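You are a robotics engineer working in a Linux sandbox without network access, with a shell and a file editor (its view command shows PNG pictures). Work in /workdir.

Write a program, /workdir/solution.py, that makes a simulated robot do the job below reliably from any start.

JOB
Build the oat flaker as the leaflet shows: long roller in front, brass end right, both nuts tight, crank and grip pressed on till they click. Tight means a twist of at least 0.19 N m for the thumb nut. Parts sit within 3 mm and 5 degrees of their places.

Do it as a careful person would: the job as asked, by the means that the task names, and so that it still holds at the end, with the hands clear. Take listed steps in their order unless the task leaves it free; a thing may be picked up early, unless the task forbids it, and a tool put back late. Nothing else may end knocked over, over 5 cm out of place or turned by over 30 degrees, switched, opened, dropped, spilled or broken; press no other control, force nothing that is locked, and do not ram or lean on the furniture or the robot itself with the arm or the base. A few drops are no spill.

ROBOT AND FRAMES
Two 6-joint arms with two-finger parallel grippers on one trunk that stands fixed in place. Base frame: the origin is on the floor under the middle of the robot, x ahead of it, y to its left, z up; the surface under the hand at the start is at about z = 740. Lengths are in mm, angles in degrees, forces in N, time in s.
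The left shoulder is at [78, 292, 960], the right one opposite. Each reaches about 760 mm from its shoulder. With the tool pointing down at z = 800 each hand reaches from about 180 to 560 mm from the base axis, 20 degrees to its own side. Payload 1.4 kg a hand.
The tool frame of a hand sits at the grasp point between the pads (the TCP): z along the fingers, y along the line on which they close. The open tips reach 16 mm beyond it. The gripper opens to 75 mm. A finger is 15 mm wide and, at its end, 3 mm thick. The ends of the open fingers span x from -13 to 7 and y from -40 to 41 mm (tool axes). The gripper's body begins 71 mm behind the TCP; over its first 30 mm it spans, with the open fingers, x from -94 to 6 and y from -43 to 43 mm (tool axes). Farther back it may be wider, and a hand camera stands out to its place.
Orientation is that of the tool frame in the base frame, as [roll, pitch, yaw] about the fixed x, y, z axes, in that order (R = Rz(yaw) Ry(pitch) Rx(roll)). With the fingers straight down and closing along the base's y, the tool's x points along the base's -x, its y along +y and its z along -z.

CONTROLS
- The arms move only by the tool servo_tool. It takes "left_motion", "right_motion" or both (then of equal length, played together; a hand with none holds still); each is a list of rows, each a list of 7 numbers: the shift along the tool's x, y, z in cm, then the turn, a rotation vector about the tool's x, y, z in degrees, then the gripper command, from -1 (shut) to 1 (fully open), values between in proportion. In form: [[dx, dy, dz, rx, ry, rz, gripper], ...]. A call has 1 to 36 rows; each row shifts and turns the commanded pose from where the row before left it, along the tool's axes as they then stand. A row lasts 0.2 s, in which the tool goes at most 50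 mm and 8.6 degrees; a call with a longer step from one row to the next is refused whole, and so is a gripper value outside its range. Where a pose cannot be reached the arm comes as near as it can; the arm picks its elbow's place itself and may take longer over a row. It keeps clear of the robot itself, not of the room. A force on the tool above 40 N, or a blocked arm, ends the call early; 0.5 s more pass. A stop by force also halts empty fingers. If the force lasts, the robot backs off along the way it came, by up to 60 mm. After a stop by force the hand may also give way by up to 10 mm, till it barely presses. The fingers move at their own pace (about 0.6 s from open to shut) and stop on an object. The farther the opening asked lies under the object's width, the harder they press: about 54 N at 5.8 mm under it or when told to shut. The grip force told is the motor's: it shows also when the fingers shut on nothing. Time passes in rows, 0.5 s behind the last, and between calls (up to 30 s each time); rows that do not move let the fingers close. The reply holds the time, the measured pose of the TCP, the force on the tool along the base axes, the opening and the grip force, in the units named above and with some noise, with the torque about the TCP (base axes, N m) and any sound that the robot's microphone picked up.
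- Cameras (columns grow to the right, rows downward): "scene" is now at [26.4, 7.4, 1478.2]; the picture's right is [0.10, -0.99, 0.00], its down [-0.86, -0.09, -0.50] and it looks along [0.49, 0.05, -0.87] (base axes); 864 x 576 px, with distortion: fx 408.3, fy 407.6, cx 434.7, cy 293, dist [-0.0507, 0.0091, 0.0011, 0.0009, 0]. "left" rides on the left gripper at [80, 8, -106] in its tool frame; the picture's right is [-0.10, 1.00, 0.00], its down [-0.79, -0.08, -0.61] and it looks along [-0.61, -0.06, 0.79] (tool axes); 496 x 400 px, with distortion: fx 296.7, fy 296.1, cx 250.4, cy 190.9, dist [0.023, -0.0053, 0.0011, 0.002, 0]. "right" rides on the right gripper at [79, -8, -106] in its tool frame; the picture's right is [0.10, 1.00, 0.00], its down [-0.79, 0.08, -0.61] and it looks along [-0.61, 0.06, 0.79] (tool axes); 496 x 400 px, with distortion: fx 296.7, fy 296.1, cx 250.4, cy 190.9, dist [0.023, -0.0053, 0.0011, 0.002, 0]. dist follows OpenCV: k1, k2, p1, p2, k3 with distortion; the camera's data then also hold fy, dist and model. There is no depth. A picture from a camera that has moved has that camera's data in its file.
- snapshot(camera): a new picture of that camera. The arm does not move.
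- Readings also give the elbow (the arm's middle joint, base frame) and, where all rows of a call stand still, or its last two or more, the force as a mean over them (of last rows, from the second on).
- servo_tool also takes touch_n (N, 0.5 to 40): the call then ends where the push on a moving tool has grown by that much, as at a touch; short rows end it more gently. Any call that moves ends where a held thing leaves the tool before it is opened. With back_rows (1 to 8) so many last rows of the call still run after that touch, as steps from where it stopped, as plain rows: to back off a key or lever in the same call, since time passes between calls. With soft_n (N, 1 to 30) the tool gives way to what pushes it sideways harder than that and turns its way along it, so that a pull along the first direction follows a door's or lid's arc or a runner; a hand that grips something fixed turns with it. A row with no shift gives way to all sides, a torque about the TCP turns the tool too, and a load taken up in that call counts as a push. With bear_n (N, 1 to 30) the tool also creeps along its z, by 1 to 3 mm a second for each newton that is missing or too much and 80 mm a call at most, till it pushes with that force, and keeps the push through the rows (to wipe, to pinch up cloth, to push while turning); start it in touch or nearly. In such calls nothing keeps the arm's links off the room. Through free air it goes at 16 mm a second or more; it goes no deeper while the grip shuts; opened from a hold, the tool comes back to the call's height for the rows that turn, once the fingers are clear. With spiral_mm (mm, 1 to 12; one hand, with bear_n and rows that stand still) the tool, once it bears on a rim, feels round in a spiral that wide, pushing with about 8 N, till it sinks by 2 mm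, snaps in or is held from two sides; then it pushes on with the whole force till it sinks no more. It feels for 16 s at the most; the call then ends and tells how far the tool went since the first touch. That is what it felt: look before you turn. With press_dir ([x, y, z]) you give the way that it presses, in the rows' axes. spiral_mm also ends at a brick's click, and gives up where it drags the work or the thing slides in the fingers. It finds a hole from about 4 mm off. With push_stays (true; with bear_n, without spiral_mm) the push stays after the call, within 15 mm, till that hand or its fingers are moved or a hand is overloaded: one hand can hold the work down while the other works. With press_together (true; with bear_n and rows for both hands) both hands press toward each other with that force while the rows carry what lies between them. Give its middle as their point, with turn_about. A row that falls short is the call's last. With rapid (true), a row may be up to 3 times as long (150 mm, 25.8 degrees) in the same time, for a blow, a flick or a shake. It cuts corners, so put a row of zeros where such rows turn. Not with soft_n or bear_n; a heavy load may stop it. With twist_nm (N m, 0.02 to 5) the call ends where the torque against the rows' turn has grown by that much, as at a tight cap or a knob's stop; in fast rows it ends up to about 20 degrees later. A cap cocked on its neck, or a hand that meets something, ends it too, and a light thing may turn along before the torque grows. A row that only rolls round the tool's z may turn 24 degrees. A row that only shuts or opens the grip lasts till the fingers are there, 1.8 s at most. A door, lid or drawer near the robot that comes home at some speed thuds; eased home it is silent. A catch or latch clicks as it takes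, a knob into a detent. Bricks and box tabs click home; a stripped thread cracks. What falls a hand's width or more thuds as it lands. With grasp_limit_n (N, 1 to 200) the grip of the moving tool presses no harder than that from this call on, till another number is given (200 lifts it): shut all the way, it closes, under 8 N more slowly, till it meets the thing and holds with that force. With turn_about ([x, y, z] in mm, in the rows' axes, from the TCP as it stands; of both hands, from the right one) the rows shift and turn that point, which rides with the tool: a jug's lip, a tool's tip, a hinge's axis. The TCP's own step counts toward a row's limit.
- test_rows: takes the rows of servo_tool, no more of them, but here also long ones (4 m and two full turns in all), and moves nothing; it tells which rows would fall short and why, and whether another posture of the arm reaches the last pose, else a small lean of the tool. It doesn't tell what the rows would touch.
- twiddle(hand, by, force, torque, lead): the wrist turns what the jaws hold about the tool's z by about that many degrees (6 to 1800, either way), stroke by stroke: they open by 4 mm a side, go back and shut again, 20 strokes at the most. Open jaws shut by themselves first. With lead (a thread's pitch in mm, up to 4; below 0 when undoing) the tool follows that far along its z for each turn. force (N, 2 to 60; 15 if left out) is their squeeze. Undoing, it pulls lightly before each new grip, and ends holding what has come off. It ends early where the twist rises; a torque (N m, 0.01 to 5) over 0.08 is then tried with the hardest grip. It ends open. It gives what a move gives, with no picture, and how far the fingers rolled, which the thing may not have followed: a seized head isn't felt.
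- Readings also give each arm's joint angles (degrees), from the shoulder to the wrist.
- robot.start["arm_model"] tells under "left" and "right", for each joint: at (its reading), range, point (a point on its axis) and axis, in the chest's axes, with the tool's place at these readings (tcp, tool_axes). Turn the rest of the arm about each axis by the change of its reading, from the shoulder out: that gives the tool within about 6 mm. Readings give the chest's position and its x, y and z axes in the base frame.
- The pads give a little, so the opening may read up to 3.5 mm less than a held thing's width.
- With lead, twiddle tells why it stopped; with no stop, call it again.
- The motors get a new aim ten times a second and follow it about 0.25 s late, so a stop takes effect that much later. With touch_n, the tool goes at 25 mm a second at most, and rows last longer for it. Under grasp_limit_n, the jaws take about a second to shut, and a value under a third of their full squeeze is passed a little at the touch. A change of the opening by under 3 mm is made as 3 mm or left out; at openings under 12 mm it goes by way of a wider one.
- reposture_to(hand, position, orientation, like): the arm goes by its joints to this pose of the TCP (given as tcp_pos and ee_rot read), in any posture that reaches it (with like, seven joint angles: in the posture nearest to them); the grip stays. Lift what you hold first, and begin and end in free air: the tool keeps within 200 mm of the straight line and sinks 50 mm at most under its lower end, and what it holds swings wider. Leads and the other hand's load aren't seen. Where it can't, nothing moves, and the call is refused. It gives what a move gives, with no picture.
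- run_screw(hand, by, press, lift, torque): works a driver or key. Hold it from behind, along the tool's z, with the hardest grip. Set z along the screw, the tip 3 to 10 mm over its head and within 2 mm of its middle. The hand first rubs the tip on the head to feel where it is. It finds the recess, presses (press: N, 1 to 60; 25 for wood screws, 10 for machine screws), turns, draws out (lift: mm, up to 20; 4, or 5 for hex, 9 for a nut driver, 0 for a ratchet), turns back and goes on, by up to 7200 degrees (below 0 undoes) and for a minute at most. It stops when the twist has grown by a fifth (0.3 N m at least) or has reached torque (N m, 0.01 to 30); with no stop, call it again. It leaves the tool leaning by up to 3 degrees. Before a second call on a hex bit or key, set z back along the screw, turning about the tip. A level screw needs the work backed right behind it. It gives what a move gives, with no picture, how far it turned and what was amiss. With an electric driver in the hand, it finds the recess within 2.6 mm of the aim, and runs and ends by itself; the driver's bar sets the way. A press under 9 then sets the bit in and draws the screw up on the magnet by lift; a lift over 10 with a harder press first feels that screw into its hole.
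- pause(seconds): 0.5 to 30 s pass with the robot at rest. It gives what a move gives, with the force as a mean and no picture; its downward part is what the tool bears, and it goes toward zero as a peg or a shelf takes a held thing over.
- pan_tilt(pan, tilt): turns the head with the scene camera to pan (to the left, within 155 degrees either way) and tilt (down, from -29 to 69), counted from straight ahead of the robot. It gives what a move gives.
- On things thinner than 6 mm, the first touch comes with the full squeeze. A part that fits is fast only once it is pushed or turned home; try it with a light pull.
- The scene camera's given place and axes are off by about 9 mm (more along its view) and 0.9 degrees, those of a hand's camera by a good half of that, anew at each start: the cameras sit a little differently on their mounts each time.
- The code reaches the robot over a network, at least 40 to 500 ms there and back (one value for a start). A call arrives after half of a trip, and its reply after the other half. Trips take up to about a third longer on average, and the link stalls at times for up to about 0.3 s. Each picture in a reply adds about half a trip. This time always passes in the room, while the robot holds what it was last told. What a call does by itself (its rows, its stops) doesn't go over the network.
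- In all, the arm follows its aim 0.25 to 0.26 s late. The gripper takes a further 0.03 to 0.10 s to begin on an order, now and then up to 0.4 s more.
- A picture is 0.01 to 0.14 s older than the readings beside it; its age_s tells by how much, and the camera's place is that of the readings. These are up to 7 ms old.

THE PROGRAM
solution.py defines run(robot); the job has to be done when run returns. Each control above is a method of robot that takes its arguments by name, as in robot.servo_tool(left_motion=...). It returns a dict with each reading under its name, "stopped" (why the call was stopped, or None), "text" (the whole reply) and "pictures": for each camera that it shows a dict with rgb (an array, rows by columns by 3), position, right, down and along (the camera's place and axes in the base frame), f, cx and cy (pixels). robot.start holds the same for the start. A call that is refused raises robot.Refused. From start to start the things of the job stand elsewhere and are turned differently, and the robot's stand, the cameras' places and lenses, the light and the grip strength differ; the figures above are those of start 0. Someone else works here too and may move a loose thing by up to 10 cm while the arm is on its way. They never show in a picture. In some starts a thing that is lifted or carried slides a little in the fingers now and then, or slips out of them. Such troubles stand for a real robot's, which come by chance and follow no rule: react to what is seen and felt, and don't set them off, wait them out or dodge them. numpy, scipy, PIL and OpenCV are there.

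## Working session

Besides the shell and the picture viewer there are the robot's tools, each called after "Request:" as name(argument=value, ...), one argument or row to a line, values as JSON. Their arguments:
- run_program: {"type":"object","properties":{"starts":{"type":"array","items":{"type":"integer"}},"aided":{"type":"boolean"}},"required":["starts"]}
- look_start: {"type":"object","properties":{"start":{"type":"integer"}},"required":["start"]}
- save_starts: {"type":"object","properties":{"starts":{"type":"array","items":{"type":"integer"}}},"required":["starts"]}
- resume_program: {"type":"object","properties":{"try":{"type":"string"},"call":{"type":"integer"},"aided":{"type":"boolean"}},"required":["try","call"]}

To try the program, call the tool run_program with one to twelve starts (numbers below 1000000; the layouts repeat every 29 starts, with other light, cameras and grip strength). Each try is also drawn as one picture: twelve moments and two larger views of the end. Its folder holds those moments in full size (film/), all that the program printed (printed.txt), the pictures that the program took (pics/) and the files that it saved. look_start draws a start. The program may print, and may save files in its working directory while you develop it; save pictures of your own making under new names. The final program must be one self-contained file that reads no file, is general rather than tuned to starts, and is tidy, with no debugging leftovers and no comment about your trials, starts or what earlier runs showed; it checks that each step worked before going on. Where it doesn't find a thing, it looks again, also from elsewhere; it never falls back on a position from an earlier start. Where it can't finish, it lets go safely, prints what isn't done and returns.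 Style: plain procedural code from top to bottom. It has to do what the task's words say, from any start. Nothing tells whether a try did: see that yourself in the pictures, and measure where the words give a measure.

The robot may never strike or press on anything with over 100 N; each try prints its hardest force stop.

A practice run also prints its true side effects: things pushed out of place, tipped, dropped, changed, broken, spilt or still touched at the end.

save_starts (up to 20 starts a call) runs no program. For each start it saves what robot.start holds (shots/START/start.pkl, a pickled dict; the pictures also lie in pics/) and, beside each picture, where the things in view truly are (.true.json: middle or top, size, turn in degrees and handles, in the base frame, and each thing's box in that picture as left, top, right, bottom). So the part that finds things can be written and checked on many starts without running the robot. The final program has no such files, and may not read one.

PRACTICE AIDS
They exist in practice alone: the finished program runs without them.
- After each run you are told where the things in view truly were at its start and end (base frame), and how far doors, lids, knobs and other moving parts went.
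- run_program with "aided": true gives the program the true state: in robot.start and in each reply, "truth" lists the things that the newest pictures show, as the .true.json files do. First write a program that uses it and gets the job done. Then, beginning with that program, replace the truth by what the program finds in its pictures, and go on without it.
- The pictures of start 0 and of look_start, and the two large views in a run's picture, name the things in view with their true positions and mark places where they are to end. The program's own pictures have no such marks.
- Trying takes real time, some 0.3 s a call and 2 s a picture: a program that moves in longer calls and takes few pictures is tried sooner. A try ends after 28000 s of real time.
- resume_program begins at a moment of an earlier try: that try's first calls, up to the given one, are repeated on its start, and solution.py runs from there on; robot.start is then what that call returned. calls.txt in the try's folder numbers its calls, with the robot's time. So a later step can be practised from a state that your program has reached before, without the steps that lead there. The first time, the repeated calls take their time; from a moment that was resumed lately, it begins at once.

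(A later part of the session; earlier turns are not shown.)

```bash
cd /workdir && cat src/h_plan.py
```

```text
# ------------------------------------------------------------------ choosing how to hold a part

PAD_POINTS = (((-5, 0), 0.0), ((-1.5, 7), 0.2), ((0.5, 13), 0.7), ((4.3, 13.4), 1.1), ((-3.3, 13.4), 1.1))
STANDOFF = 45.0


def grasps_of(shape):
    """All ways to pinch a part: the tool's pose in the part's frame, the width, and how poor a hold it is."""
    if "grasps" not in shape:
        rows = []
        for centre, axis, width, fault in shape["pinches"]:
            across = np.cross(axis, X if abs(axis[0]) < 0.7 else Y)
            across = -Z if abs(axis[2]) < 0.01 else across
            lever = shape["centre"] - centre
            poor = fault + 0.008 * np.linalg.norm(lever) + 0.012 * abs(np.cross(lever, Z) @ axis)
            for side in BOTH:
                for angle in range(0, 360, 15):
                    for (x, z), shallow in PAD_POINTS:
                        rows.append((frame(centre, side * axis, across) @ turn(1, angle) @ shift(-x, 0, -z), width, poor + shallow, fault))
        shape["grasps"] = dict(zip(("pose", "width", "cost", "fault"), map(np.array, zip(*rows))), fits={})
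    return shape["grasps"]


def openings_for(width):
    return [min(75.0, max(width + more, 13.0)) for more in (16, 10, 6)]


def self_fit(shape, g):
    """The openings with which the hand is clear of the part itself in this grasp."""
    grasps = grasps_of(shape)
    if g not in grasps["fits"]:
        world, T = bounded([(shape, EYE, 0.0)]), grasps["pose"][g]
        body = [(PALM, T, 3.0), (LENS, T @ MOUNT["left"], 12.0)]
        good = room(body, world, 1.0, -1e6) >= 1 and room(finger_shapes(T, grasps["width"][g] + 3), world, 0.5, -1e6) >= 0.5
        grasps["fits"][g] = [width for width in openings_for(grasps["width"][g])
                             if good and room(finger_shapes(T, width), world, 1.2, -1e6) >= 1.2]
    return grasps["fits"][g]


def pose_cost(hand, T, width, ways=()):
    """How awkward tool poses are for a hand, with these shifts of them; infinite if out of reach or in the table."""
    spare = slack(hand, T)
    for way in ways:
        spare = np.minimum(spare, slack(hand, shift(*way) @ T) + 1)
    tips = T[..., 2, 3] + 16 * T[..., 2, 2] + np.minimum(-5 * T[..., 2, 0], 6.3 * T[..., 2, 0]) - np.abs(T[..., 2, 1]) * (width / 2 + 6)
    body = T[..., 2, 3] + (T[..., 2, :3] @ LOW_POINTS[hand].T).min(-1)
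    gaze = T[..., 2, :3] @ MOUNT[hand][:3, 2]
    cost = 3.0 / (1 + np.maximum(spare, 0) / 4) + 0.5 * (1 + T[..., 2, 2]) + 0.05 * np.maximum(TABLE + 25 - body, 0) + 2 * np.maximum(gaze + 0.3, 0)
    return np.where((spare > 0.5) & (tips > TABLE + 0.8) & (body > TABLE + 3) & (T[..., 2, 2] < 0.1), cost, np.inf)


def access(hand, T, openings, world):
    """An opening and a straight way out from the tool pose T, past all things, or None."""
    up = Z - T[2, 1] * T[:3, 1]
    for opening in openings:
        if room(robot_shapes(hand, T, opening), world, 0.7) < 0.7:
            continue
        for way in (-T[:3, 2], up - T[:3, 2], up):
            way = way * STANDOFF / (np.linalg.norm(way) + 1e-9)
            if slack(hand, shift(*way) @ T) > 0 and all(
                    room(robot_shapes(hand, shift(*way * share) @ T, opening), world, need) >= need
                    for share, need in ((1.0, 5.0), (0.2, 0.7), (0.45, 0.7), (0.7, 1.5))):
                return opening, way
    return None


def stance(name, pose, out=25 * Z, fine=False, likes=None):
    """The costs of all grasps on a part at a pose that it leaves or reaches along `out`, by hand, like pose and grasp."""
    shape = PARTS[things[name]["kind"]]
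    grasps, likes = grasps_of(shape), shape["alike"] if likes is None else likes
    T = (pose @ likes)[:, None] @ grasps["pose"]
    cost = np.array([pose_cost(hand, T, grasps["width"], (out,)) for hand in HANDS])
    if fine:
        cost[:, :, grasps["fault"] >= ROUGH] = np.inf
    worlds = [surroundings(hand, (name,), PARKED[OTHER[hand]]) for hand in HANDS]
    return dict(shape=shape, pose=pose, likes=likes, out=out, tools=T, cost=cost, worlds=worlds, known={})


def checked_hold(at, h, g):
    """The cheapest way for a hand to take a grasp without touching anything else, or None."""
    if (h, g) not in at["known"]:
        at["known"][h, g] = None
        shape, hand, openings = at["shape"], HANDS[h], self_fit(at["shape"], g)
        for v in np.argsort(at["cost"][h, :, g])[:8] if openings else ():
            if not np.isfinite(at["cost"][h, v, g]):
                break
            T, width, pose = at["tools"][v, g], grasps_of(shape)["width"][g], at["pose"] @ at["likes"][v]
            cramped = 4 - room(finger_shapes(T, width - 1), at["worlds"][h], 4.0, TABLE - 2)
            found = cramped < 2.5 and access(hand, T, openings, bounded(at["worlds"][h]["items"] + [(shape, pose, 0.0)]))
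            shares = np.linspace(0, 1, 2 + int(np.linalg.norm(at["out"]) / 25))[1:]
            if found and all(room(robot_shapes(hand, shift(*at["out"] * share) @ T, width), at["worlds"][h], 0.7) >= 0.7 for share in shares):
                cost = at["cost"][h, v, g] + 0.06 * (width + 16 - found[0]) + 0.5 * cramped
                at["known"][h, g] = dict(hand=hand, g=g, like=at["likes"][v], opening=found[0], way=found[1], cost=cost, pose=pose)
                break
    return at["known"][h, g]


def ranked(cost, most):
    order = np.argsort(cost, axis=None)[:most]
    return [np.unravel_index(k, cost.shape) for k in order[np.isfinite(cost.ravel()[order])]]


def common_grasp(start, end):
    """The best grasp that is good both where a part is and where it goes."""
    own = grasps_of(start["shape"])["cost"]
    cost = start["cost"].min(1) + end["cost"].min(1) + own
    best, least = None, np.inf
    for h, g in ranked(cost, 900):
        if cost[h, g] >= least - 0.1:
            break
        holds = checked_hold(end, h, g) and (checked_hold(start, h, g), checked_hold(end, h, g))
        if holds and holds[0] and holds[0]["cost"] + holds[1]["cost"] + own[g] < least:
            best, least = holds, holds[0]["cost"] + holds[1]["cost"] + own[g]
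    return best


def varied_holds(at, most=60):
    """Good holds on a part, for each direction from which a hand can come a deep one and a shallow one."""
    grasps, found = grasps_of(at["shape"]), {}
    for h, g in ranked(at["cost"].min(1) + grasps["cost"], 1200):
        key = (h, g % len(PAD_POINTS) < 2, *np.round(grasps["pose"][g, :3, 1:3].ravel(), 2))
        if key not in found and len(found) < most and checked_hold(at, h, g):
            found[key] = checked_hold(at, h, g)
    return list(found.values())


def hold_costs(shape, poses, holds):
    """For each pose of a part, the cost of the best of these holds there."""
    grasps, best = grasps_of(shape), np.full(len(poses), np.inf)
    for hold in holds:
        T = poses[:, None] @ (shape["alike"] @ grasps["pose"][hold["g"]])
        cost = pose_cost(hold["hand"], T, grasps["width"][hold["g"]], (25 * Z,)).min(1)
        best = np.minimum(best, cost + hold["cost"] + grasps["cost"][hold["g"]])
    return best


def only(at, holds):
    """A stance limited to the grasps of these holds."""
    cost = np.full_like(at["cost"], np.inf)
    for hold in holds:
        h = HANDS.index(hold["hand"])
        cost[h, :, hold["g"]] = at["cost"][h, :, hold["g"]] + hold["cost"]
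    return cost


def spare_poses(name):
    """Poses in which a part could be put down, clear of all else and of the room that is kept for the work, and how crowded each is."""
    shape = PARTS[things[name]["kind"]]
    spots = np.array([(x, y, TABLE) for x in range(260, 640, 12) for y in range(-560, 620, 12)], float)
    apart = 25 - (spots[:, :2] @ belief["bench"][:, :2].T + belief["bench"][:, 2]).max(1) * 2
    for other, T in known_shapes(name) + belief["reserved"]:
        P = apply(inv(T), spots + (0, 0, 10))
        apart = np.minimum(apart, np.linalg.norm(P - np.clip(P, other["low"], other["high"]), axis=1) - 0.12 * other["high"][2])
    apart -= min(shape["radius"], np.linalg.norm(shape["points"] - shape["centre"], axis=1).max())
    far = np.hypot(spots[:, 0] - 60, np.abs(spots[:, 1]) - 300)
    crowding, kept = 0.03 * np.maximum(40 - apart, 0) + 0.004 * np.maximum(far - 400, 0) + 0.02 * np.maximum(290 - far, 0), []
    for k in np.argsort(crowding):
        if len(kept) < 70 and apart[k] > -0.25 * shape["radius"] and all(np.linalg.norm(spots[k] - spots[j]) > 28 + apart[k] / 2 for j in kept):
            kept.append(k)
    rests = shape["rests"][1:] if things[name]["kind"] in ("long", "short") else shape["rests"]
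    rows = [(shift(*spots[k]) @ turn(2, yaw) @ rest, crowding[k] + 0.7 * max(r + 1 - shape["usual"], 0))
            for r, rest in enumerate(rests) for k in kept for yaw in range(0, 360 // len(shape["twins"]), 30)]
    return np.reshape([row[0] for row in rows], (-1, 4, 4)), np.array([row[1] for row in rows])


def is_free(name, pose):
    return all(clearance(PARTS[things[name]["kind"]], pose, other, T, 14.0) >= 14 for other, T in known_shapes(name) + belief["reserved"])


def leaning(shape, poses, axis, angle):
    """Poses of a part that is tipped about one of its own axes, so little that it falls back when let go. Others lie in the table."""
    tipped = [poses @ shift(*shape["centre"]) @ turn(axis, share * angle) @ shift(*-shape["centre"]) for share in (1, 1.3)]
    low, lower = ((T[:, 2, :3] @ shape["points"].T).min(1) + T[:, 2, 3] for T in tipped)
    tipped[0][:, 2, 3] += np.where(lower < low - 0.05, TABLE + 1 - low, -500)
    return tipped[0]


def stopover(name, start, finals, turn_over):
    """A grasp and a spare pose for a part: one from which it can be taken into a final hold, or one on another side.

    Where the hand cannot tilt far enough to set it down flat, it is let go leaning."""
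    shape, firsts = start["shape"], varied_holds(start, 90)
    poses, cost = spare_poses(name)
    cost += 0.002 * np.linalg.norm(poses[:, :3, 3] - start["pose"][:3, 3], axis=1)
    if finals:
        cost += hold_costs(shape, poses, finals)
    if turn_over:
        cost[((shape["alike"][:, :3, :3] @ start["pose"][2, :3]) @ poses[:, 2, :3].T).max(0) > 0.9] = np.inf
    poses, cost = poses[np.isfinite(cost)], cost[np.isfinite(cost)]
    for puts in [poses] + [leaning(shape, poses, axis, 20 * side) for axis in range(3) for side in BOTH if finals or turn_over]:
        for k, in ranked(hold_costs(shape, puts, firsts) + cost, 40):
            there = is_free(name, poses[k]) and stance(name, puts[k])
            holds = there and common_grasp(start, dict(there, cost=only(there, firsts)))
            there = holds and stance(name, poses[k])
            if holds and (not finals or varied_holds(dict(there, cost=only(there, finals)), 1)):
                return holds[0], dict(holds[1], lands=poses[k] @ holds[1]["like"])
    return None


def meeting(name, start, finals):
    """A way to pass a part from hand to hand into one of the final holds.

    Returns the giver's holds where the part lies and in the air, and the taker's holds in the air and at the end."""
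    shape = start["shape"]
    grasps, world = grasps_of(shape), surroundings("left", (name,), PARKED["right"])
    spots = dice.uniform((290, -220, 830), (460, 260, 1080), (12000, 3))
    apart = np.linalg.norm(spots[:, None] - np.clip(spots[:, None], world["low"], world["high"]), axis=2).min(1)
    poses = np.array([frame(spot, np.cross(way, other), way) @ shift(*-shape["centre"])
                      for spot, (way, other) in zip(spots, dice.normal(size=(len(spots), 2, 3)))])[apart > 45 + shape["radius"]]
    costs, pairs = {}, []
    for first, final in itertools.product(varied_holds(start), finals):
        if first["hand"] != final["hand"] and grasps["fault"][first["g"]] < LOOSE:
            A = grasps["pose"][first["g"]]
            pairs += [(sum(hold["cost"] + grasps["cost"][hold["g"]] for hold in (first, final)) + facing, first, final, v)
                      for v, facing in enumerate((shape["alike"] @ grasps["pose"][final["g"]])[:, :3, 2] @ A[:3, 2]) if facing < 0.3]
    for _, first, final, v in sorted(pairs, key=lambda pair: pair[0])[:1500]:
        holds, likes = (first, final), (EYE, shape["alike"][v])
        tools = [like @ grasps["pose"][hold["g"]] for hold, like in zip(holds, likes)]
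        widths = [grasps["width"][hold["g"]] for hold in holds]
        if room(finger_shapes(tools[0], widths[0]), bounded(finger_shapes(tools[1], widths[1])), 5, -1e6) < 5:
            continue
        keys = [(hold["hand"], hold["g"], k * v) for k, hold in enumerate(holds)]
        for key, T, width in zip(keys, tools, widths):
            if key not in costs:
                costs[key] = pose_cost(key[0], poses @ T, width)
        for k, in ranked(costs[keys[0]] + costs[keys[1]] + 0.004 * poses[:, 2, 3], 3):
            aloft = []
            for hold, like, T, other, width in zip(holds, likes, tools, tools[::-1], widths[::-1]):
                there = bounded(surroundings(hold["hand"], (name,), poses[k] @ other, width)["items"] + [(shape, poses[k], 0.0)])
                found = access(hold["hand"], poses[k] @ T, self_fit(shape, hold["g"])[:2], there)
                if not found:
                    break
                aloft.append(dict(hold, opening=found[0], way=found[1], pose=poses[k] @ like))
            if len(aloft) == 2:
                return first, *aloft, final
    return None
```

```bash
cd /workdir && cat src/g_move.py; cat /tmp/sl.py; cat dev/ov.py; cat dev/base.py
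```

```text
# ------------------------------------------------------------------ moving

class Mishap(Exception):
    """A step did not go as meant and has to be tried again."""


PLATFORM = hull_of([box((-100, 160), 420, (700, 862)), *[rod(2, (60, 300 * s), 55, (862, 1010), n=12) for s in BOTH]], 15.0)
PARKED = {hand: shift(220, 520 * SIDE[hand], 1010) @ turn(2, 40 * SIDE[hand]) @ DOWN for hand in HANDS}
OTHER = dict(left="right", right="left")
LOW_POINTS = {hand: np.vstack([PALM["points"][:8] + (0, 0, 4), apply(MOUNT[hand], LENS["points"]) + (5, 0, 0)]) for hand in HANDS}
dice = np.random.default_rng(0)


def reading_in(reply, hand):
    roll, pitch, yaw = reply[hand + "_ee_rot"]
    return shift(*reply[hand + "_tcp_pos"]) @ turn(2, yaw) @ turn(1, pitch) @ turn(0, roll)


def note_sound(reply):
    belief["clicked"] |= any(word in str(reply.get("heard")) for word in ("snap", "click"))


def note_reply(reply):
    for hand, arm in arms.items():
        note_reading(hand, reading_in(reply, hand))
        arm.update(width=reply[hand + "_grip_width"], force=np.array(reply[hand + "_ft_force"]), torque=np.array(reply[hand + "_torque"]))
    note_sound(reply)


def slack(hand, T):
    """How many degrees the tightest joint has to spare with the tool truly at T; below zero T is out of reach."""
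    error, foot = arms[hand]["error"], shoulder(hand)
    q = joints_for(hand, foot @ inv(twist(error[15:21])) @ inv(foot) @ T) - np.degrees(error[:6])
    return np.minimum(q - JOINT_LOW, JOINT_HIGH - q).min(-1)


def bounded(items):
    """Shapes with their poses, berths and bounding boxes."""
    points = [apply(T, shape["points"]) for shape, T, _ in items]
    return dict(items=items, low=np.array([P.min(0) for P in points]), high=np.array([P.max(0) for P in points]))


def load_of(hand, T):
    name = arms[hand]["holds"]
    return [(PARTS[things[name]["kind"]], T @ things[name]["local"], 0.0)] if name else []


def surroundings(hand, skip=(), idle=None, span=0.0):
    """All that a hand must keep clear of. `idle` is where the other hand will be, and `span` the width of what it will hold there."""
    other = OTHER[hand]
    T, span = (where(other), arms[other]["span"]) if idle is None else (idle, span)
    items = [(PARTS[thing["kind"]], where(name), 12.0 if thing["kind"] == "leaflet" else 0.0) for name, thing in things.items()
             if thing["kind"] and thing["found"] and name not in skip and thing["parent"] != hand]
    arm = [(shape, U, 2 + 1.5 * berth if span else 12 + berth) for shape, U, berth in robot_shapes(other, T, span or 75)]
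    return bounded(items + [(PLATFORM, EYE, 0.0)] + arm)


def room(shapes, world, most, floor=TABLE):
    """The least distance from the shapes to the world and the table, as far as it is under `most`."""
    for shape, T, berth in shapes:
        P = apply(T, shape["points"])
        low, high = P.min(0), P.max(0)
        most = min(most, low[2] - floor - berth)
        for k in np.flatnonzero(((world["low"] < high + most + berth + 22) & (world["high"] > low - most - berth - 22)).all(1)):
            other, U, more = world["items"][k]
            if (world["low"][k] < high + most + berth + more).all() and (world["high"][k] > low - most - berth - more).all():
                most = min(most, clearance(other, U, shape, T, most + berth + more + 0.01) - berth - more)
        if most < -1:
            break
    return most


def play(robot, paths, **options):
    """Sends each hand through its list of aims, one a row, with the opening that is set for it."""
    count = max(len(path) for path in paths.values())
    for first in range(0, count, 36):
        rows = {}
        for hand, path in paths.items():
            arm, rows[hand + "_motion"] = arms[hand], []
            for k in range(first, min(first + 36, count)):
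                aim = path[min(k, len(path) - 1)]
                step = untwist(inv(arm["aim"]) @ aim)
                rows[hand + "_motion"].append([*map(float, step[:3] / 10), *map(float, np.degrees(step[3:])), float(arm["opening"] / 37.5 - 1)])
                arm["aim"] = arm["aim"] @ twist(step)
        reply = robot.servo_tool(**rows, **options)
        note_reply(reply)
        lost = [hand for hand, arm in arms.items() if arm["holds"] and (
            arm["width"] < 0.3 * arm["span"] - 0.5 or "(%s hand): the held thing left" % hand in (reply["stopped"] or ""))]
        if lost or reply["stopped"] or "out of reach" in reply["text"]:
            for hand in paths:
                arms[hand]["aim"] = arms[hand]["reading"]
            for hand in lost:
                lose(arms[hand]["holds"])
                arms[hand].update(holds=None, span=0.0)
            raise Mishap(reply["stopped"] or ("a part slipped out" if lost else "a pose was out of reach"))
    return reply


def lose(name):
    """Notes that a part is no longer where it was believed to be, and may lie on any side."""
    lay(name, where(name))
    things[name].update(found=False, fell=True)


def line(A, B, step, degrees=7.0):
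    """Poses along the straight way from A to B, with shorter steps toward the end."""
    distance, angle = gap(A, B)
    n = int(max(distance / step, angle / degrees) * 1.3) + 1
    return [blend(A, B, 1 - (1 - (k + 1) / n) ** 1.3) for k in range(n)]


def joint_aim(hand, goal):
    """The joint angles to aim at, so that the tool truly comes to the goal."""
    return joints_for(hand, reading_for(hand, goal)) + arms[hand]["trail"]


def note_trail(hand, share=1.0):
    """Notes by how much the joints of a hand trail their aims: all of it in free air, a share of it where it might touch something."""
    arm = arms[hand]
    arm["trail"] = arm["trail"] + share * (joints_for(hand, arm["aim"]) - joints_for(hand, arm["reading"]) - arm["trail"])
    if share == 1:
        arm["free"] = arm["trail"]


def play_joints(robot, rows, **options):
    """Sends each hand through its rows of joint angles."""
    paths = {hand: [arms[hand]["aim"]] for hand in rows}
    for row in zip(*rows.values()):
        goals = {hand: chain(hand, q)[-1] for hand, q in zip(rows, row)}
        count = 1 + int(max(max(np.divide(gap(paths[hand][-1], T), (45, 8.3))) for hand, T in goals.items()))
        for hand, T in goals.items():
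            paths[hand] += [blend(paths[hand][-1], T, (k + 1) / count) for k in range(count)]
    return play(robot, {hand: path[1:] for hand, path in paths.items()}, **options)


def glide(robot, hand, goal, step=12.0, shake=False):
    """Moves the tool straight to a goal. A fading shake at the end frees the joints of their friction."""
    rows = [joint_aim(hand, T) for T in line(where(hand), goal, step)]
    if shake:
        rows = rows[:-1] + [rows[-1] + size * FRICTION for size in np.repeat([1.6, -1.35, 1.1, -0.8, 0.5], 2)] + rows[-1:]
    play_joints(robot, {hand: rows})


def settle(robot, hand, goal, mm=1.2, degrees=0.8, tries=2):
    """Brings the tool closely to a goal in free air."""
    arm = arms[hand]
    for _ in range(tries):
        glide(robot, hand, goal, 9, True)
        distance, angle = gap(where(hand), goal)
        if gap(chain(hand, joints_for(hand, arm["reading"]) + arm["free"])[-1], arm["aim"])[0] > 15:
            arm["trail"] = arm["free"]
            relax(robot, hand)
            raise Mishap("the %s hand met something" % hand)
        note_trail(hand, 0.95 if distance > 2 else 0.6)
        if distance < mm and angle < degrees:
            return


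def lead_for(hand, T, point, force, torque=0.0):
    """By how much the aims of the soft joints have to lead for the tool at T to bear on a point with a force (N) and torque (N mm)."""
    frames = chain(hand, joints_for(hand, T))
    return np.array([F[:3, axis] @ (np.cross(point - F[:3, 3], force) + torque) for F, axis in zip(frames, JOINT_AXES)]) / STIFFNESS


def bearing_on(hand, T, point, force, torque=0.0):
    """The joint angles to aim at, so that the tool stays at T while it bears on a point."""
    return joint_aim(hand, T) + lead_for(hand, T, point, force, torque)


def relax(robot, *hands):
    """Lets hands stop pushing."""
    play_joints(robot, {hand: np.linspace(joints_for(hand, arms[hand]["aim"]), joint_aim(hand, where(hand)), 4)[1:] for hand in hands})


def set_opening(robot, hand, opening, squeeze=200):
    arms[hand]["opening"] = min(opening, 75.0)
    play(robot, {hand: [arms[hand]["aim"]] * 3}, grasp_limit_n=squeeze)


def route(hand, goal, width, berth):
    """Joint angles to pass through on a way to the goal that keeps a berth from all things, or None."""
    world, start = surroundings(hand), where(hand)

    def shapes(T):
        return load_of(hand, T) + robot_shapes(hand, T, width)

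    ends = [(T, room(shapes(T), world, berth + 2)) for T in (start, goal)]

    def free(a, b):
        n = int(np.abs(b - a) @ (0.4, 0.4, 0.3, 0.2, 0.2, 0.15) / 1.2) + 1
        for k in sorted(range(1, n + 1), key=lambda k: -(k & -k)):
            T = chain(hand, a + (b - a) * k / n)[-1]
            need = min(berth, *[least - 1.5 + berth / 120 * np.dot(gap(T, end), (1, 1.5)) for end, least in ends])
            if room(shapes(T), world, need) < need:
                return False
        return True

    def raised(q, by, nod):
        return np.clip(q + (0, -by, 0, by * nod, 0, 0), JOINT_LOW, JOINT_HIGH)

    a, b = joints_for(hand, start), joints_for(hand, goal)
    if free(a, b):
        return [a, b]
    trees = [[[a]], [[b]]]
    lifts = [(by, nod) for by in (10, 20, 32) for nod in (1, 0)]
    for n in range(300):
        own, far = trees[n % 2], trees[1 - n % 2]
        if n < 2 * len(lifts):
            path = own[0]
            q = raised(path[-1], *lifts[n // 2])
        else:
            path = own[dice.integers(len(own))]
            q = raised(path[-1] + dice.normal(size=6) * (12, 8, 14, 16, 16, 25) * dice.uniform(0.2, 1.5), dice.uniform(0, 15), dice.uniform())
        if free(path[-1], q):
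            own.append(path + [q])
            for other in sorted(far, key=lambda other: np.abs(other[-1] - q).sum() - 30 * (len(other) > 1))[:2]:
                if free(q, other[-1]):
                    whole = own[-1] + other[::-1]
                    return whole[::-1] if n % 2 else whole
    return None


def travel(robot, hand, goal, opening=None):
    """Moves a hand round all that is in its way, and sets its opening meanwhile."""
    arm = arms[hand]
    width = arm["span"] if arm["holds"] else max(arm["width"], opening or 0)
    corners = route(hand, goal, width, 18.0) or route(hand, goal, width, 10.0) or route(hand, goal, width, 5.0)
    if not corners:
        raise Mishap("no free way for the %s hand" % hand)
    if opening is not None:
        arm["opening"] = min(opening, 75.0)
    if gap(arm["aim"], arm["reading"])[0] > 5:
        arm["aim"] = arm["reading"]
    corners = [joints_for(hand, arm["aim"])] + [joints_for(hand, reading_for(hand, chain(hand, q)[-1])) for q in corners[1:]]
    path, fastest = [arm["aim"]], 30.0 if arm["holds"] else 45.0
    for a, b in zip(corners, corners[1:]):
        poses = [chain(hand, q)[-1] for q in np.linspace(a, b, 2 + int(np.abs(b - a).max() / 0.6))]
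        for T, after in zip(poses[1:], poses[2:]):
            distance, angle = gap(path[-1], after)
            if distance > min(fastest, 10 + 0.6 * min(gap(T, end)[0] for end in (poses[0], poses[-1]))) or angle > 8:
                path.append(T)
        path.append(poses[-1])
    arm["exit"] = None
    play(robot, {hand: path[1:] + path[-1:]})
    arm["exit"] = goal
    note_trail(hand)


def park(robot, hand, opening=None):
    if gap(where(hand), PARKED[hand])[0] > 30:
        travel(robot, hand, PARKED[hand], opening)
src=open('/workdir/dev/ov.py').read(); exec(src[:src.index("if __name__")])
ims=[]
for run,call,name in (('022_start42',307,'bearing 4'),('022_start36',113,None),('022_start42',309,'bearing 4')):
    R={r['call']:r for r in records('/workdir/runs/%s/looks.pkl'%run)}; r=R[min(R,key=lambda c:abs(c-call))]; v=picture_of(run,r); h=r['rides']
    name=name or [n for n,t in r['things'].items() if t[2]==h][0]
    k,T,_=r['things'][name]; shape=PARTS[k]
    cov=[(s,inv(r['mount'])@U) for s,U in own_shades(h,r['width'][h])]
    axes=inv(r['mount']@T)
    for sd in (IN_HAND,6*IN_HAND,SLID):
        t0=time.time(); doubt=adjoint(axes)@np.diag((sd**2+spread(.5,.3)**2))@adjoint(axes).T
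        f=match_shape(v,shape,T,doubt,cov)
        print(run,call,name,'q%.2f s%.0f'%(f['quality'],f['strain']),tw(r['mount']@f['pose']@inv(r['mount']@T)),'%.1fs'%(time.time()-t0))
    ims.append(draw(v,[(shape,f['pose'])],3,cov,pad=None))
sheet(ims,3,520)
# ov.py RUN cols size call[:focus[:pad]] ... -> /tmp/m.png  (overlay of the belief after each look)
exec(open('/workdir/dev/base.py').read())
def records(f):
    out=[]
    with open(f,'rb') as h:
        while True:
            try: out.append(pickle.load(h))
            except Exception: return out
def picture_of(run,rec):
    fs=sorted((x for x in glob.glob('/workdir/runs/%s/pics/*.png'%run) if not os.path.basename(x).startswith('000')),key=lambda x:int(os.path.basename(x).split('_')[0]))
    calls=[int(l.split()[0]) for l in open('/workdir/runs/%s/calls.txt'%run) if 'snapshot' in l]
    f=fs[rec["snap"]-1]
    assert rec['rides'] in f,f
    return new_view(dict(rec['lens'],rgb=cv2.imread(f)[:,:,::-1].copy()))
if __name__=='__main__':
    run=sys.argv[1]; R={r['call']:r for r in records('/workdir/runs/%s/looks.pkl'%run)}; ims=[]
    for a in sys.argv[4:]:
        a=a.split(':'); r=R[min(R,key=lambda c:abs(c-int(a[0])))]; v=picture_of(run,r); h=r['rides']
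        cov=[(s,inv(r['mount'])@U) for s,U in own_shades(h,r['width'][h])] if h!='scene' else []
        items=[(PARTS[k],T) for n,(k,T,p) in r['things'].items()] if 'raw' not in a else []
        im=draw(v,items,3,cov,pad=None)
        if len(a)>1 and a[1] not in('','raw'):
            k,T,_=r['things'][a[1].replace('_',' ')]; c=pixels(v,apply(T,PARTS[k]['mid']))*3; half=int(a[2])*3 if len(a)>2 else 300
            if h!='scene': c=np.array(im.shape[1::-1])-c
            im=cv2.copyMakeBorder(im,1500,1500,1500,1500,cv2.BORDER_CONSTANT)[int(c[1])+1500-half:int(c[1])+1500+half,int(c[0])+1500-half:int(c[0])+1500+half].copy()
        cv2.putText(im,str(r['call']),(5,im.shape[0]//14),0,im.shape[0]/450,(255,0,255),2); ims.append(im)
    sheet(ims,int(sys.argv[2]),int(sys.argv[3]))
import pickle,sys,time,glob,json,os
for f in sorted(glob.glob('/workdir/src/[a-y]_*.py')): exec(compile(open(f).read(),f,'exec'))
from scipy.spatial.transform import Rotation
np.set_printoptions(precision=2,suppress=True,linewidth=200)
def pose(r,h):
    T=shift(*r[h+'_tcp_pos']); T[:3,:3]=Rotation.from_euler('xyz',r[h+'_ee_rot'],degrees=True).as_matrix(); return T
src=open('/workdir/dev/off.py').read(); exec(src[src.index('def draw'):src.index('def setup')])
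def load(run,tag='end'):
    s=pickle.load(open('/workdir/runs/%s/state_%s.pkl'%(run,tag),'rb')); arms.clear(); things.clear(); arms.update(s['arms']); things.update(s['things']); belief.update(s['belief'])
def tw(T):
    d=untwist(T); return np.r_[d[:3],np.degrees(d[3:])]
```

```bash
cd /workdir && cat src/d_belief.py | sed -n 1,160p; cat dev/lg.sh; W=170 bash dev/lg.sh 023_start65 470 530 | head -70
```

```text
# ------------------------------------------------------------------ what is known, and how well
# One Kalman filter holds the errors of both arms, the place of the scene camera and the pose of every thing.
# An arm's errors: six joint offsets, the sag of three joints, twists at the tool and at the foot, and a
# twist that changes as the arm moves.

WANDER = spread(0.6, 0.15)
ARM_SPREAD = np.concatenate([np.radians([0.4, 0.4, 0.3, 1.9, 1.3, 1.9]), np.radians([0.4, 0.3, 0.4]), spread(1.0, 0.25),
                             spread((7.5, 1.5, 1.2), (0.25, 0.4, 0.3)), WANDER])
ARM_USUAL = np.zeros(27)
ARM_USUAL[[1, 3, 17, 19]] = np.radians(0.9), np.radians(-0.5), 1.3, np.radians(-1.0)

arms = {}
things = {}
belief = dict(cov=np.zeros((0, 0)), white={}, phantoms=[])


def new_block(sd):
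    n = len(belief["cov"])
    belief["cov"] = np.pad(belief["cov"], (0, len(sd)))
    belief["cov"][n:, n:] = np.diag(sd ** 2)
    return slice(n, n + len(sd))


def add_thing(name, kind):
    things[name] = dict(kind=kind, parent=None, local=EYE, found=False, placed=False, fell=False, vouched=False, examined=False,
                        out=None, block=new_block(spread(1, 1)))


def true_pose(hand, reading):
    """Where the tool really is for a reading, and how that depends on the arm's errors."""
    error = arms[hand]["error"]
    q = joints_for(hand, reading)
    frames = chain(hand, q)
    out = np.array([np.cos(np.radians(q[0])), np.sin(np.radians(q[0])), 0]) / 1000
    weight = apply(reading, (-35, 0, -110))
    load = np.array([(weight - frames[j][:3, 3]) @ out for j in (1, 2, 3)]) * (1.6, 1.6, 1.0)
    load[0] += (frames[2][:3, 3] - frames[1][:3, 3]) @ out
    bent = chain(hand, q + np.degrees(error[:6] + np.r_[0, error[6:9] * load, 0, 0]))
    foot = shoulder(hand)
    tool = bent[-1] @ inv(frames[-1]) @ reading @ twist(error[9:15] + error[21:])
    back = inv(tool)
    joints = np.array([adjoint(back @ F)[:, 3 + axis] for F, axis in zip(bent, JOINT_AXES)]).T
    slope = np.hstack([joints, joints[:, 1:4] * load, np.eye(6), adjoint(back @ foot), np.eye(6)])
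    return foot @ twist(error[15:21]) @ inv(foot) @ tool, slope


def reading_for(hand, goal):
    reading = goal
    for _ in range(4):
        reading = reading @ inv(true_pose(hand, reading)[0]) @ goal
    return reading


def estimate(name):
    """The pose of a thing or a hand, and how it depends on all that is estimated."""
    slope = np.zeros((6, len(belief["cov"])))
    if name is None:
        return EYE, slope
    if name in HANDS:
        T, slope[:, arms[name]["block"]] = true_pose(name, arms[name]["reading"])
        return T, slope
    thing = things[name]
    T, slope = estimate(thing["parent"])
    slope = adjoint(inv(thing["local"])) @ slope
    slope[:, thing["block"]] += np.eye(6)
    return T @ thing["local"], slope


def where(name):
    if name is None:
        return EYE
    if name in HANDS:
        return arms[name]["tool"]
    return where(things[name]["parent"]) @ things[name]["local"]


def relative(name, to):
    """The pose of one thing in another's frame, and its slope."""
    (A, slope_a), (B, slope_b) = estimate(to), estimate(name)
    T = inv(A) @ B
    return T, slope_b - adjoint(inv(T)) @ slope_a


def loosen(name, sd, axes=EYE):
    """Adds doubt to a thing's pose; `axes` is the frame of `sd` within the thing."""
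    block = things[name]["block"]
    belief["cov"][block, block] += adjoint(axes) @ np.diag(sd ** 2) @ adjoint(axes).T


def put(name, parent, local, sd, axes=EYE):
    """Forgets where a thing was and sets it anew."""
    thing = things[name]
    thing.update(parent=parent, local=local)
    belief["cov"][thing["block"], :] = belief["cov"][:, thing["block"]] = 0
    loosen(name, sd, axes)


def upright(T, point):
    """The frame at a point within T that has the room's axes."""
    return inv(T) @ shift(*apply(T, point))


def attach(name, parent):
    """Lets a thing ride on another parent from now on."""
    local, slope = relative(name, parent)
    change = np.eye(len(belief["cov"]))
    change[things[name]["block"]] = slope
    belief["cov"] = change @ belief["cov"] @ change.T
    things[name].update(parent=parent, local=local)


def regauge(name, T):
    """Takes T, in which a thing looks the same, for its pose."""
    thing, cov = things[name], belief["cov"]
    change = inv(where(name)) @ T
    cov[thing["block"], :] = adjoint(inv(change)) @ cov[thing["block"], :]
    cov[:, thing["block"]] = cov[:, thing["block"]] @ adjoint(inv(change)).T
    thing["local"] = thing["local"] @ change


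def root_of(name):
    parent = things[name]["parent"]
    return root_of(parent) if parent in things else name


def learn(slope, miss, noise):
    """The filter's update for a measurement that misses what was expected by `miss`."""
    cov = belief["cov"]
    gain = np.linalg.solve(slope @ cov @ slope.T + noise, slope @ cov).T
    step = gain @ miss
    cov = cov - gain @ slope @ cov
    belief["cov"] = (cov + cov.T) / 2
    for hand, arm in arms.items():
        arm["error"] = arm["error"] + step[arm["block"]]
        arm["tool"] = true_pose(hand, arm["reading"])[0]
    for thing in things.values():
        thing["local"] = thing["local"] @ twist(step[thing["block"]])


def expect(name, local, sd, axes=EYE):
    """Learns that a thing has about this pose on its parent; `axes` is the frame of `sd` within the thing."""
    T, slope = relative(name, things[name]["parent"])
    back = adjoint(inv(axes))
    learn(back @ slope, back @ untwist(inv(T) @ local), np.diag(sd ** 2))


def note_reading(hand, reading):
    arm = arms[hand]
    kept = np.exp(-np.abs(joints_for(hand, reading) - joints_for(hand, arm["reading"])).max() / 40)
    wander = slice(arm["block"].stop - 6, arm["block"].stop)
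    arm["error"][-6:] *= kept
    belief["cov"][wander, :] *= kept
    belief["cov"][:, wander] *= kept
    belief["cov"][wander, wander] += (1 - kept ** 2) * np.diag(WANDER ** 2)
    arm["reading"] = reading
    arm["tool"] = true_pose(hand, reading)[0]
# lg.sh RUN FROM TO [extra filter] : compact log between calls
awk -v a=$2 -v b=$3 '$1+0>=a && $1+0<=b' /workdir/runs/$1/log.txt | grep -v "confirm\|common_grasp\|stopover\|track .*True\|check_place\|hunt\|refresh\|recover\|set_opening\|travel\|enter  ->\|slide_home\|insert\|fetch\|let_go\|check_seated\|  enter <${4:+\\|$4}" | sed 's/<[a-z]* *[0-9]*>//; s/  */ /g; s/\[ /[/g; s/ -> / /' | cut -c1-${W:-150}
 470 1084 is_in_place True 
 472 1090 is_in_place right deck
 473 1090 is_in_place True 
 481 1108 inspect True off [6.7 -7.7 40.5] rot [1.4 -1.4 1.1] F [-2. -2. -3.] 
 482 1111 CALL servo_tool {} | right joints allow a turn about the tool's z of: [80.0, -150.0] stopped in row 5 (right hand): the held thing left the tool; the commanded 
 485 1114 track keeper 1 False m0.06/q0.26/L417/s2 m0.06/q0.27/L381/s6 moved [0. 0. 0. -0. 0. -0.]
 485 1114 find_among deck base ([0. 0. 130.],[0. 0. 133.],[0. 0. 136.],[0. 0. 142.]) 1..0 False 
 485 1114 look_at right [415. 14. 913.] 250 0
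 487 1117 look_at 
 487 1117 find_among deck base ([0. 0. 130.],[0. 0. 133.],[0. 0. 136.],[0. 0. 142.]) 1..0 False 
 488 1122 look_at left [415. 14. 913.] 250 0
 490 1126 look_at 
 490 1126 find_among deck base ([0. 0. 130.],[0. 0. 133.],[0. 0. 136.],[0. 0. 142.]) 1..0 False 
 491 1131 look_at right [415. 14. 913.] 250 -45
 493 1135 look_at 
 493 1135 find_among deck base ([0. 0. 130.],[0. 0. 133.],[0. 0. 136.],[0. 0. 142.]) 1..0 False 
 493 1135 MISHAP the deck is not to be seen in its place
 495 1141 search deck [406. 7. 887.] 135 
 495 1141 search deck 
 495 1141 look_at left [406. 7. 740.] 300 0
 497 1145 look_at 
 497 1145 search deck [406. 7. 740.] 200 0.5 
 497 1145 search deck [406. 6. 815.] 95 0.6 18.7 
 497 1145 look_at left [406. 7. 740.] 300 0
 499 1147 look_at 
 499 1147 search deck [406. 7. 740.] 200 0.5 
 499 1147 search deck [406. 6. 815.] 95 0.6 18.7 
 500 1152 look_at right [330. -380. 740.] 300 0
 502 1154 look_at 
 502 1154 search deck [330. -380. 740.] 200 0.5 
 502 1154 search deck [406. 7. 815.] 95 0.6 18.7 
 502 1154 look_at right [330. -130. 740.] 300 0
 504 1157 look_at 
 504 1157 search deck [330. -130. 740.] 200 0.5 
 504 1157 search deck [405. 6. 815.] 95 0.6 18.7 
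 505 1161 look_at left [330. 120. 740.] 300 0
 507 1164 look_at 
 507 1164 search deck [330. 120. 740.] 200 0.5 
 507 1164 search deck [405. 6. 815.] 95 0.6 18.7 
 507 1164 look_at left [330. 340. 740.] 300 0
 509 1167 look_at 
 509 1167 search deck [330. 340. 740.] 200 0.5 
 509 1167 search deck [405. 6. 815.] 95 0.6 18.7 
 509 1167 look_at left [330. 540. 740.] 300 0
 511 1170 look_at 
 511 1170 search deck [330. 540. 740.] 200 0.5 
 511 1170 search deck [405. 6. 815.] 95 0.6 18.7 
 512 1172 look_at right [560. -380. 740.] 300 0
 514 1175 look_at 
 514 1175 search deck [560. -380. 740.] 200 0.5 
 514 1175 search deck [405. 6. 815.] 95 0.6 18.7 
 514 1175 look_at right [560. -130. 740.] 300 0
 516 1178 look_at 
 516 1178 search deck [560. -130. 740.] 200 0.5 
 516 1178 search deck [405. 6. 815.] 95 0.6 18.7 
 517 1182 look_at left [560. 120. 740.] 300 0
 519 1186 look_at 
 519 1186 search deck [560. 120. 740.] 200 0.5 
 519 1186 search deck [405. 6. 815.] 95 0.6 18.7 
 519 1186 look_at left [560. 340. 740.] 300 0
 521 1188 look_at 
 521 1188 search deck [560. 340. 740.] 200 0.5 
 521 1188 search deck [405. 6. 815.] 95 0.6 18.7 
 521 1188 look_at left [560. 540. 740.] 300 0
 523 1191 look_at 
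 523 1191 search deck [560. 540. 740.] 200 0.5 
 523 1191 search deck [405. 6. 815.] 95 0.6 18.7 
 524 1194 look_at right [406. 7. 740.] 300 40
 526 1198 look_at 
 526 1198 search deck [406. 7. 740.] 200 0.5 
```

```bash
cd /workdir && export OMP_NUM_THREADS=1 OPENBLAS_NUM_THREADS=1 && python3 dev/ov.py 023_start65 4 420 485:deck:110 487:deck:110 490:deck:110 493:deck:110 485:deck:110:raw 487:deck:110:raw 490:deck:110:raw 493:deck:110:raw
```

```text
Traceback (most recent call last):
  File "/workdir/dev/ov.py", line 23, in <module>
    k,T,_=r['things'][a[1].replace('_',' ')]; c=pixels(v,apply(T,PARTS[k]['mid']))*3; half=int(a[2])*3 if len(a)>2 else 300
          ~~~~~~~~~~~^^^^^^^^^^^^^^^^^^^^^^^
KeyError: 'deck'
```

View /tmp/m.png

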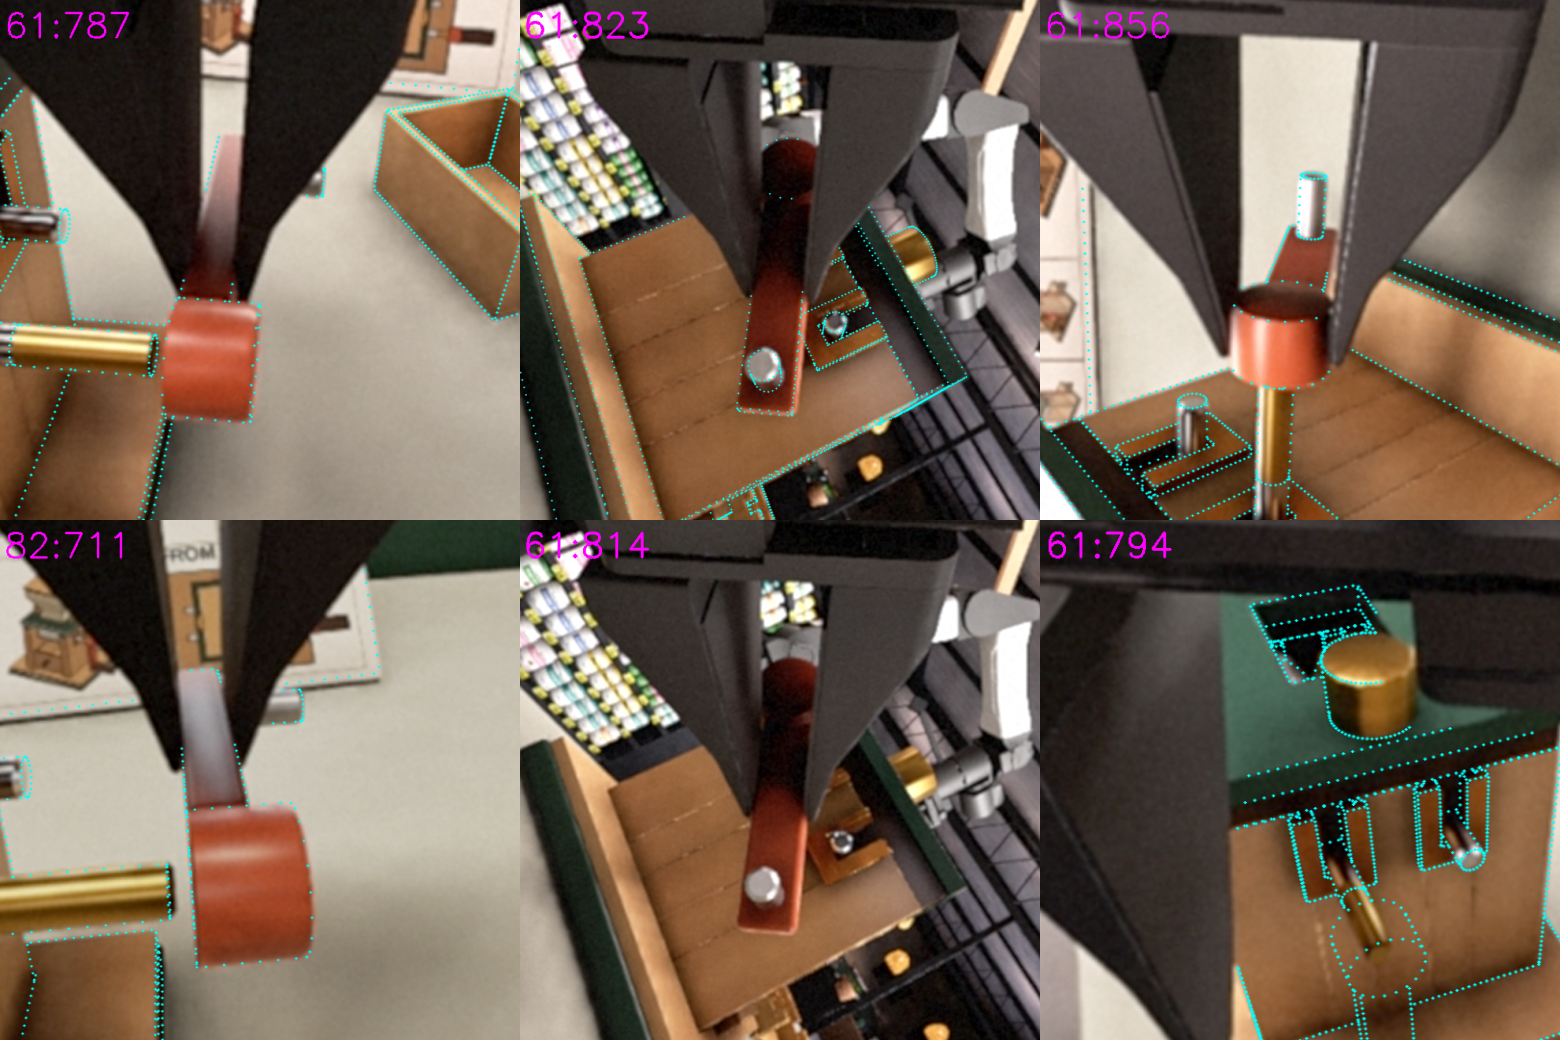

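```bash
cd /workdir && export OMP_NUM_THREADS=1 OPENBLAS_NUM_THREADS=1 && python3 dev/ov.py 023_start65 3 480 481 485 487 490 493 497
```

```text
(no output)
```

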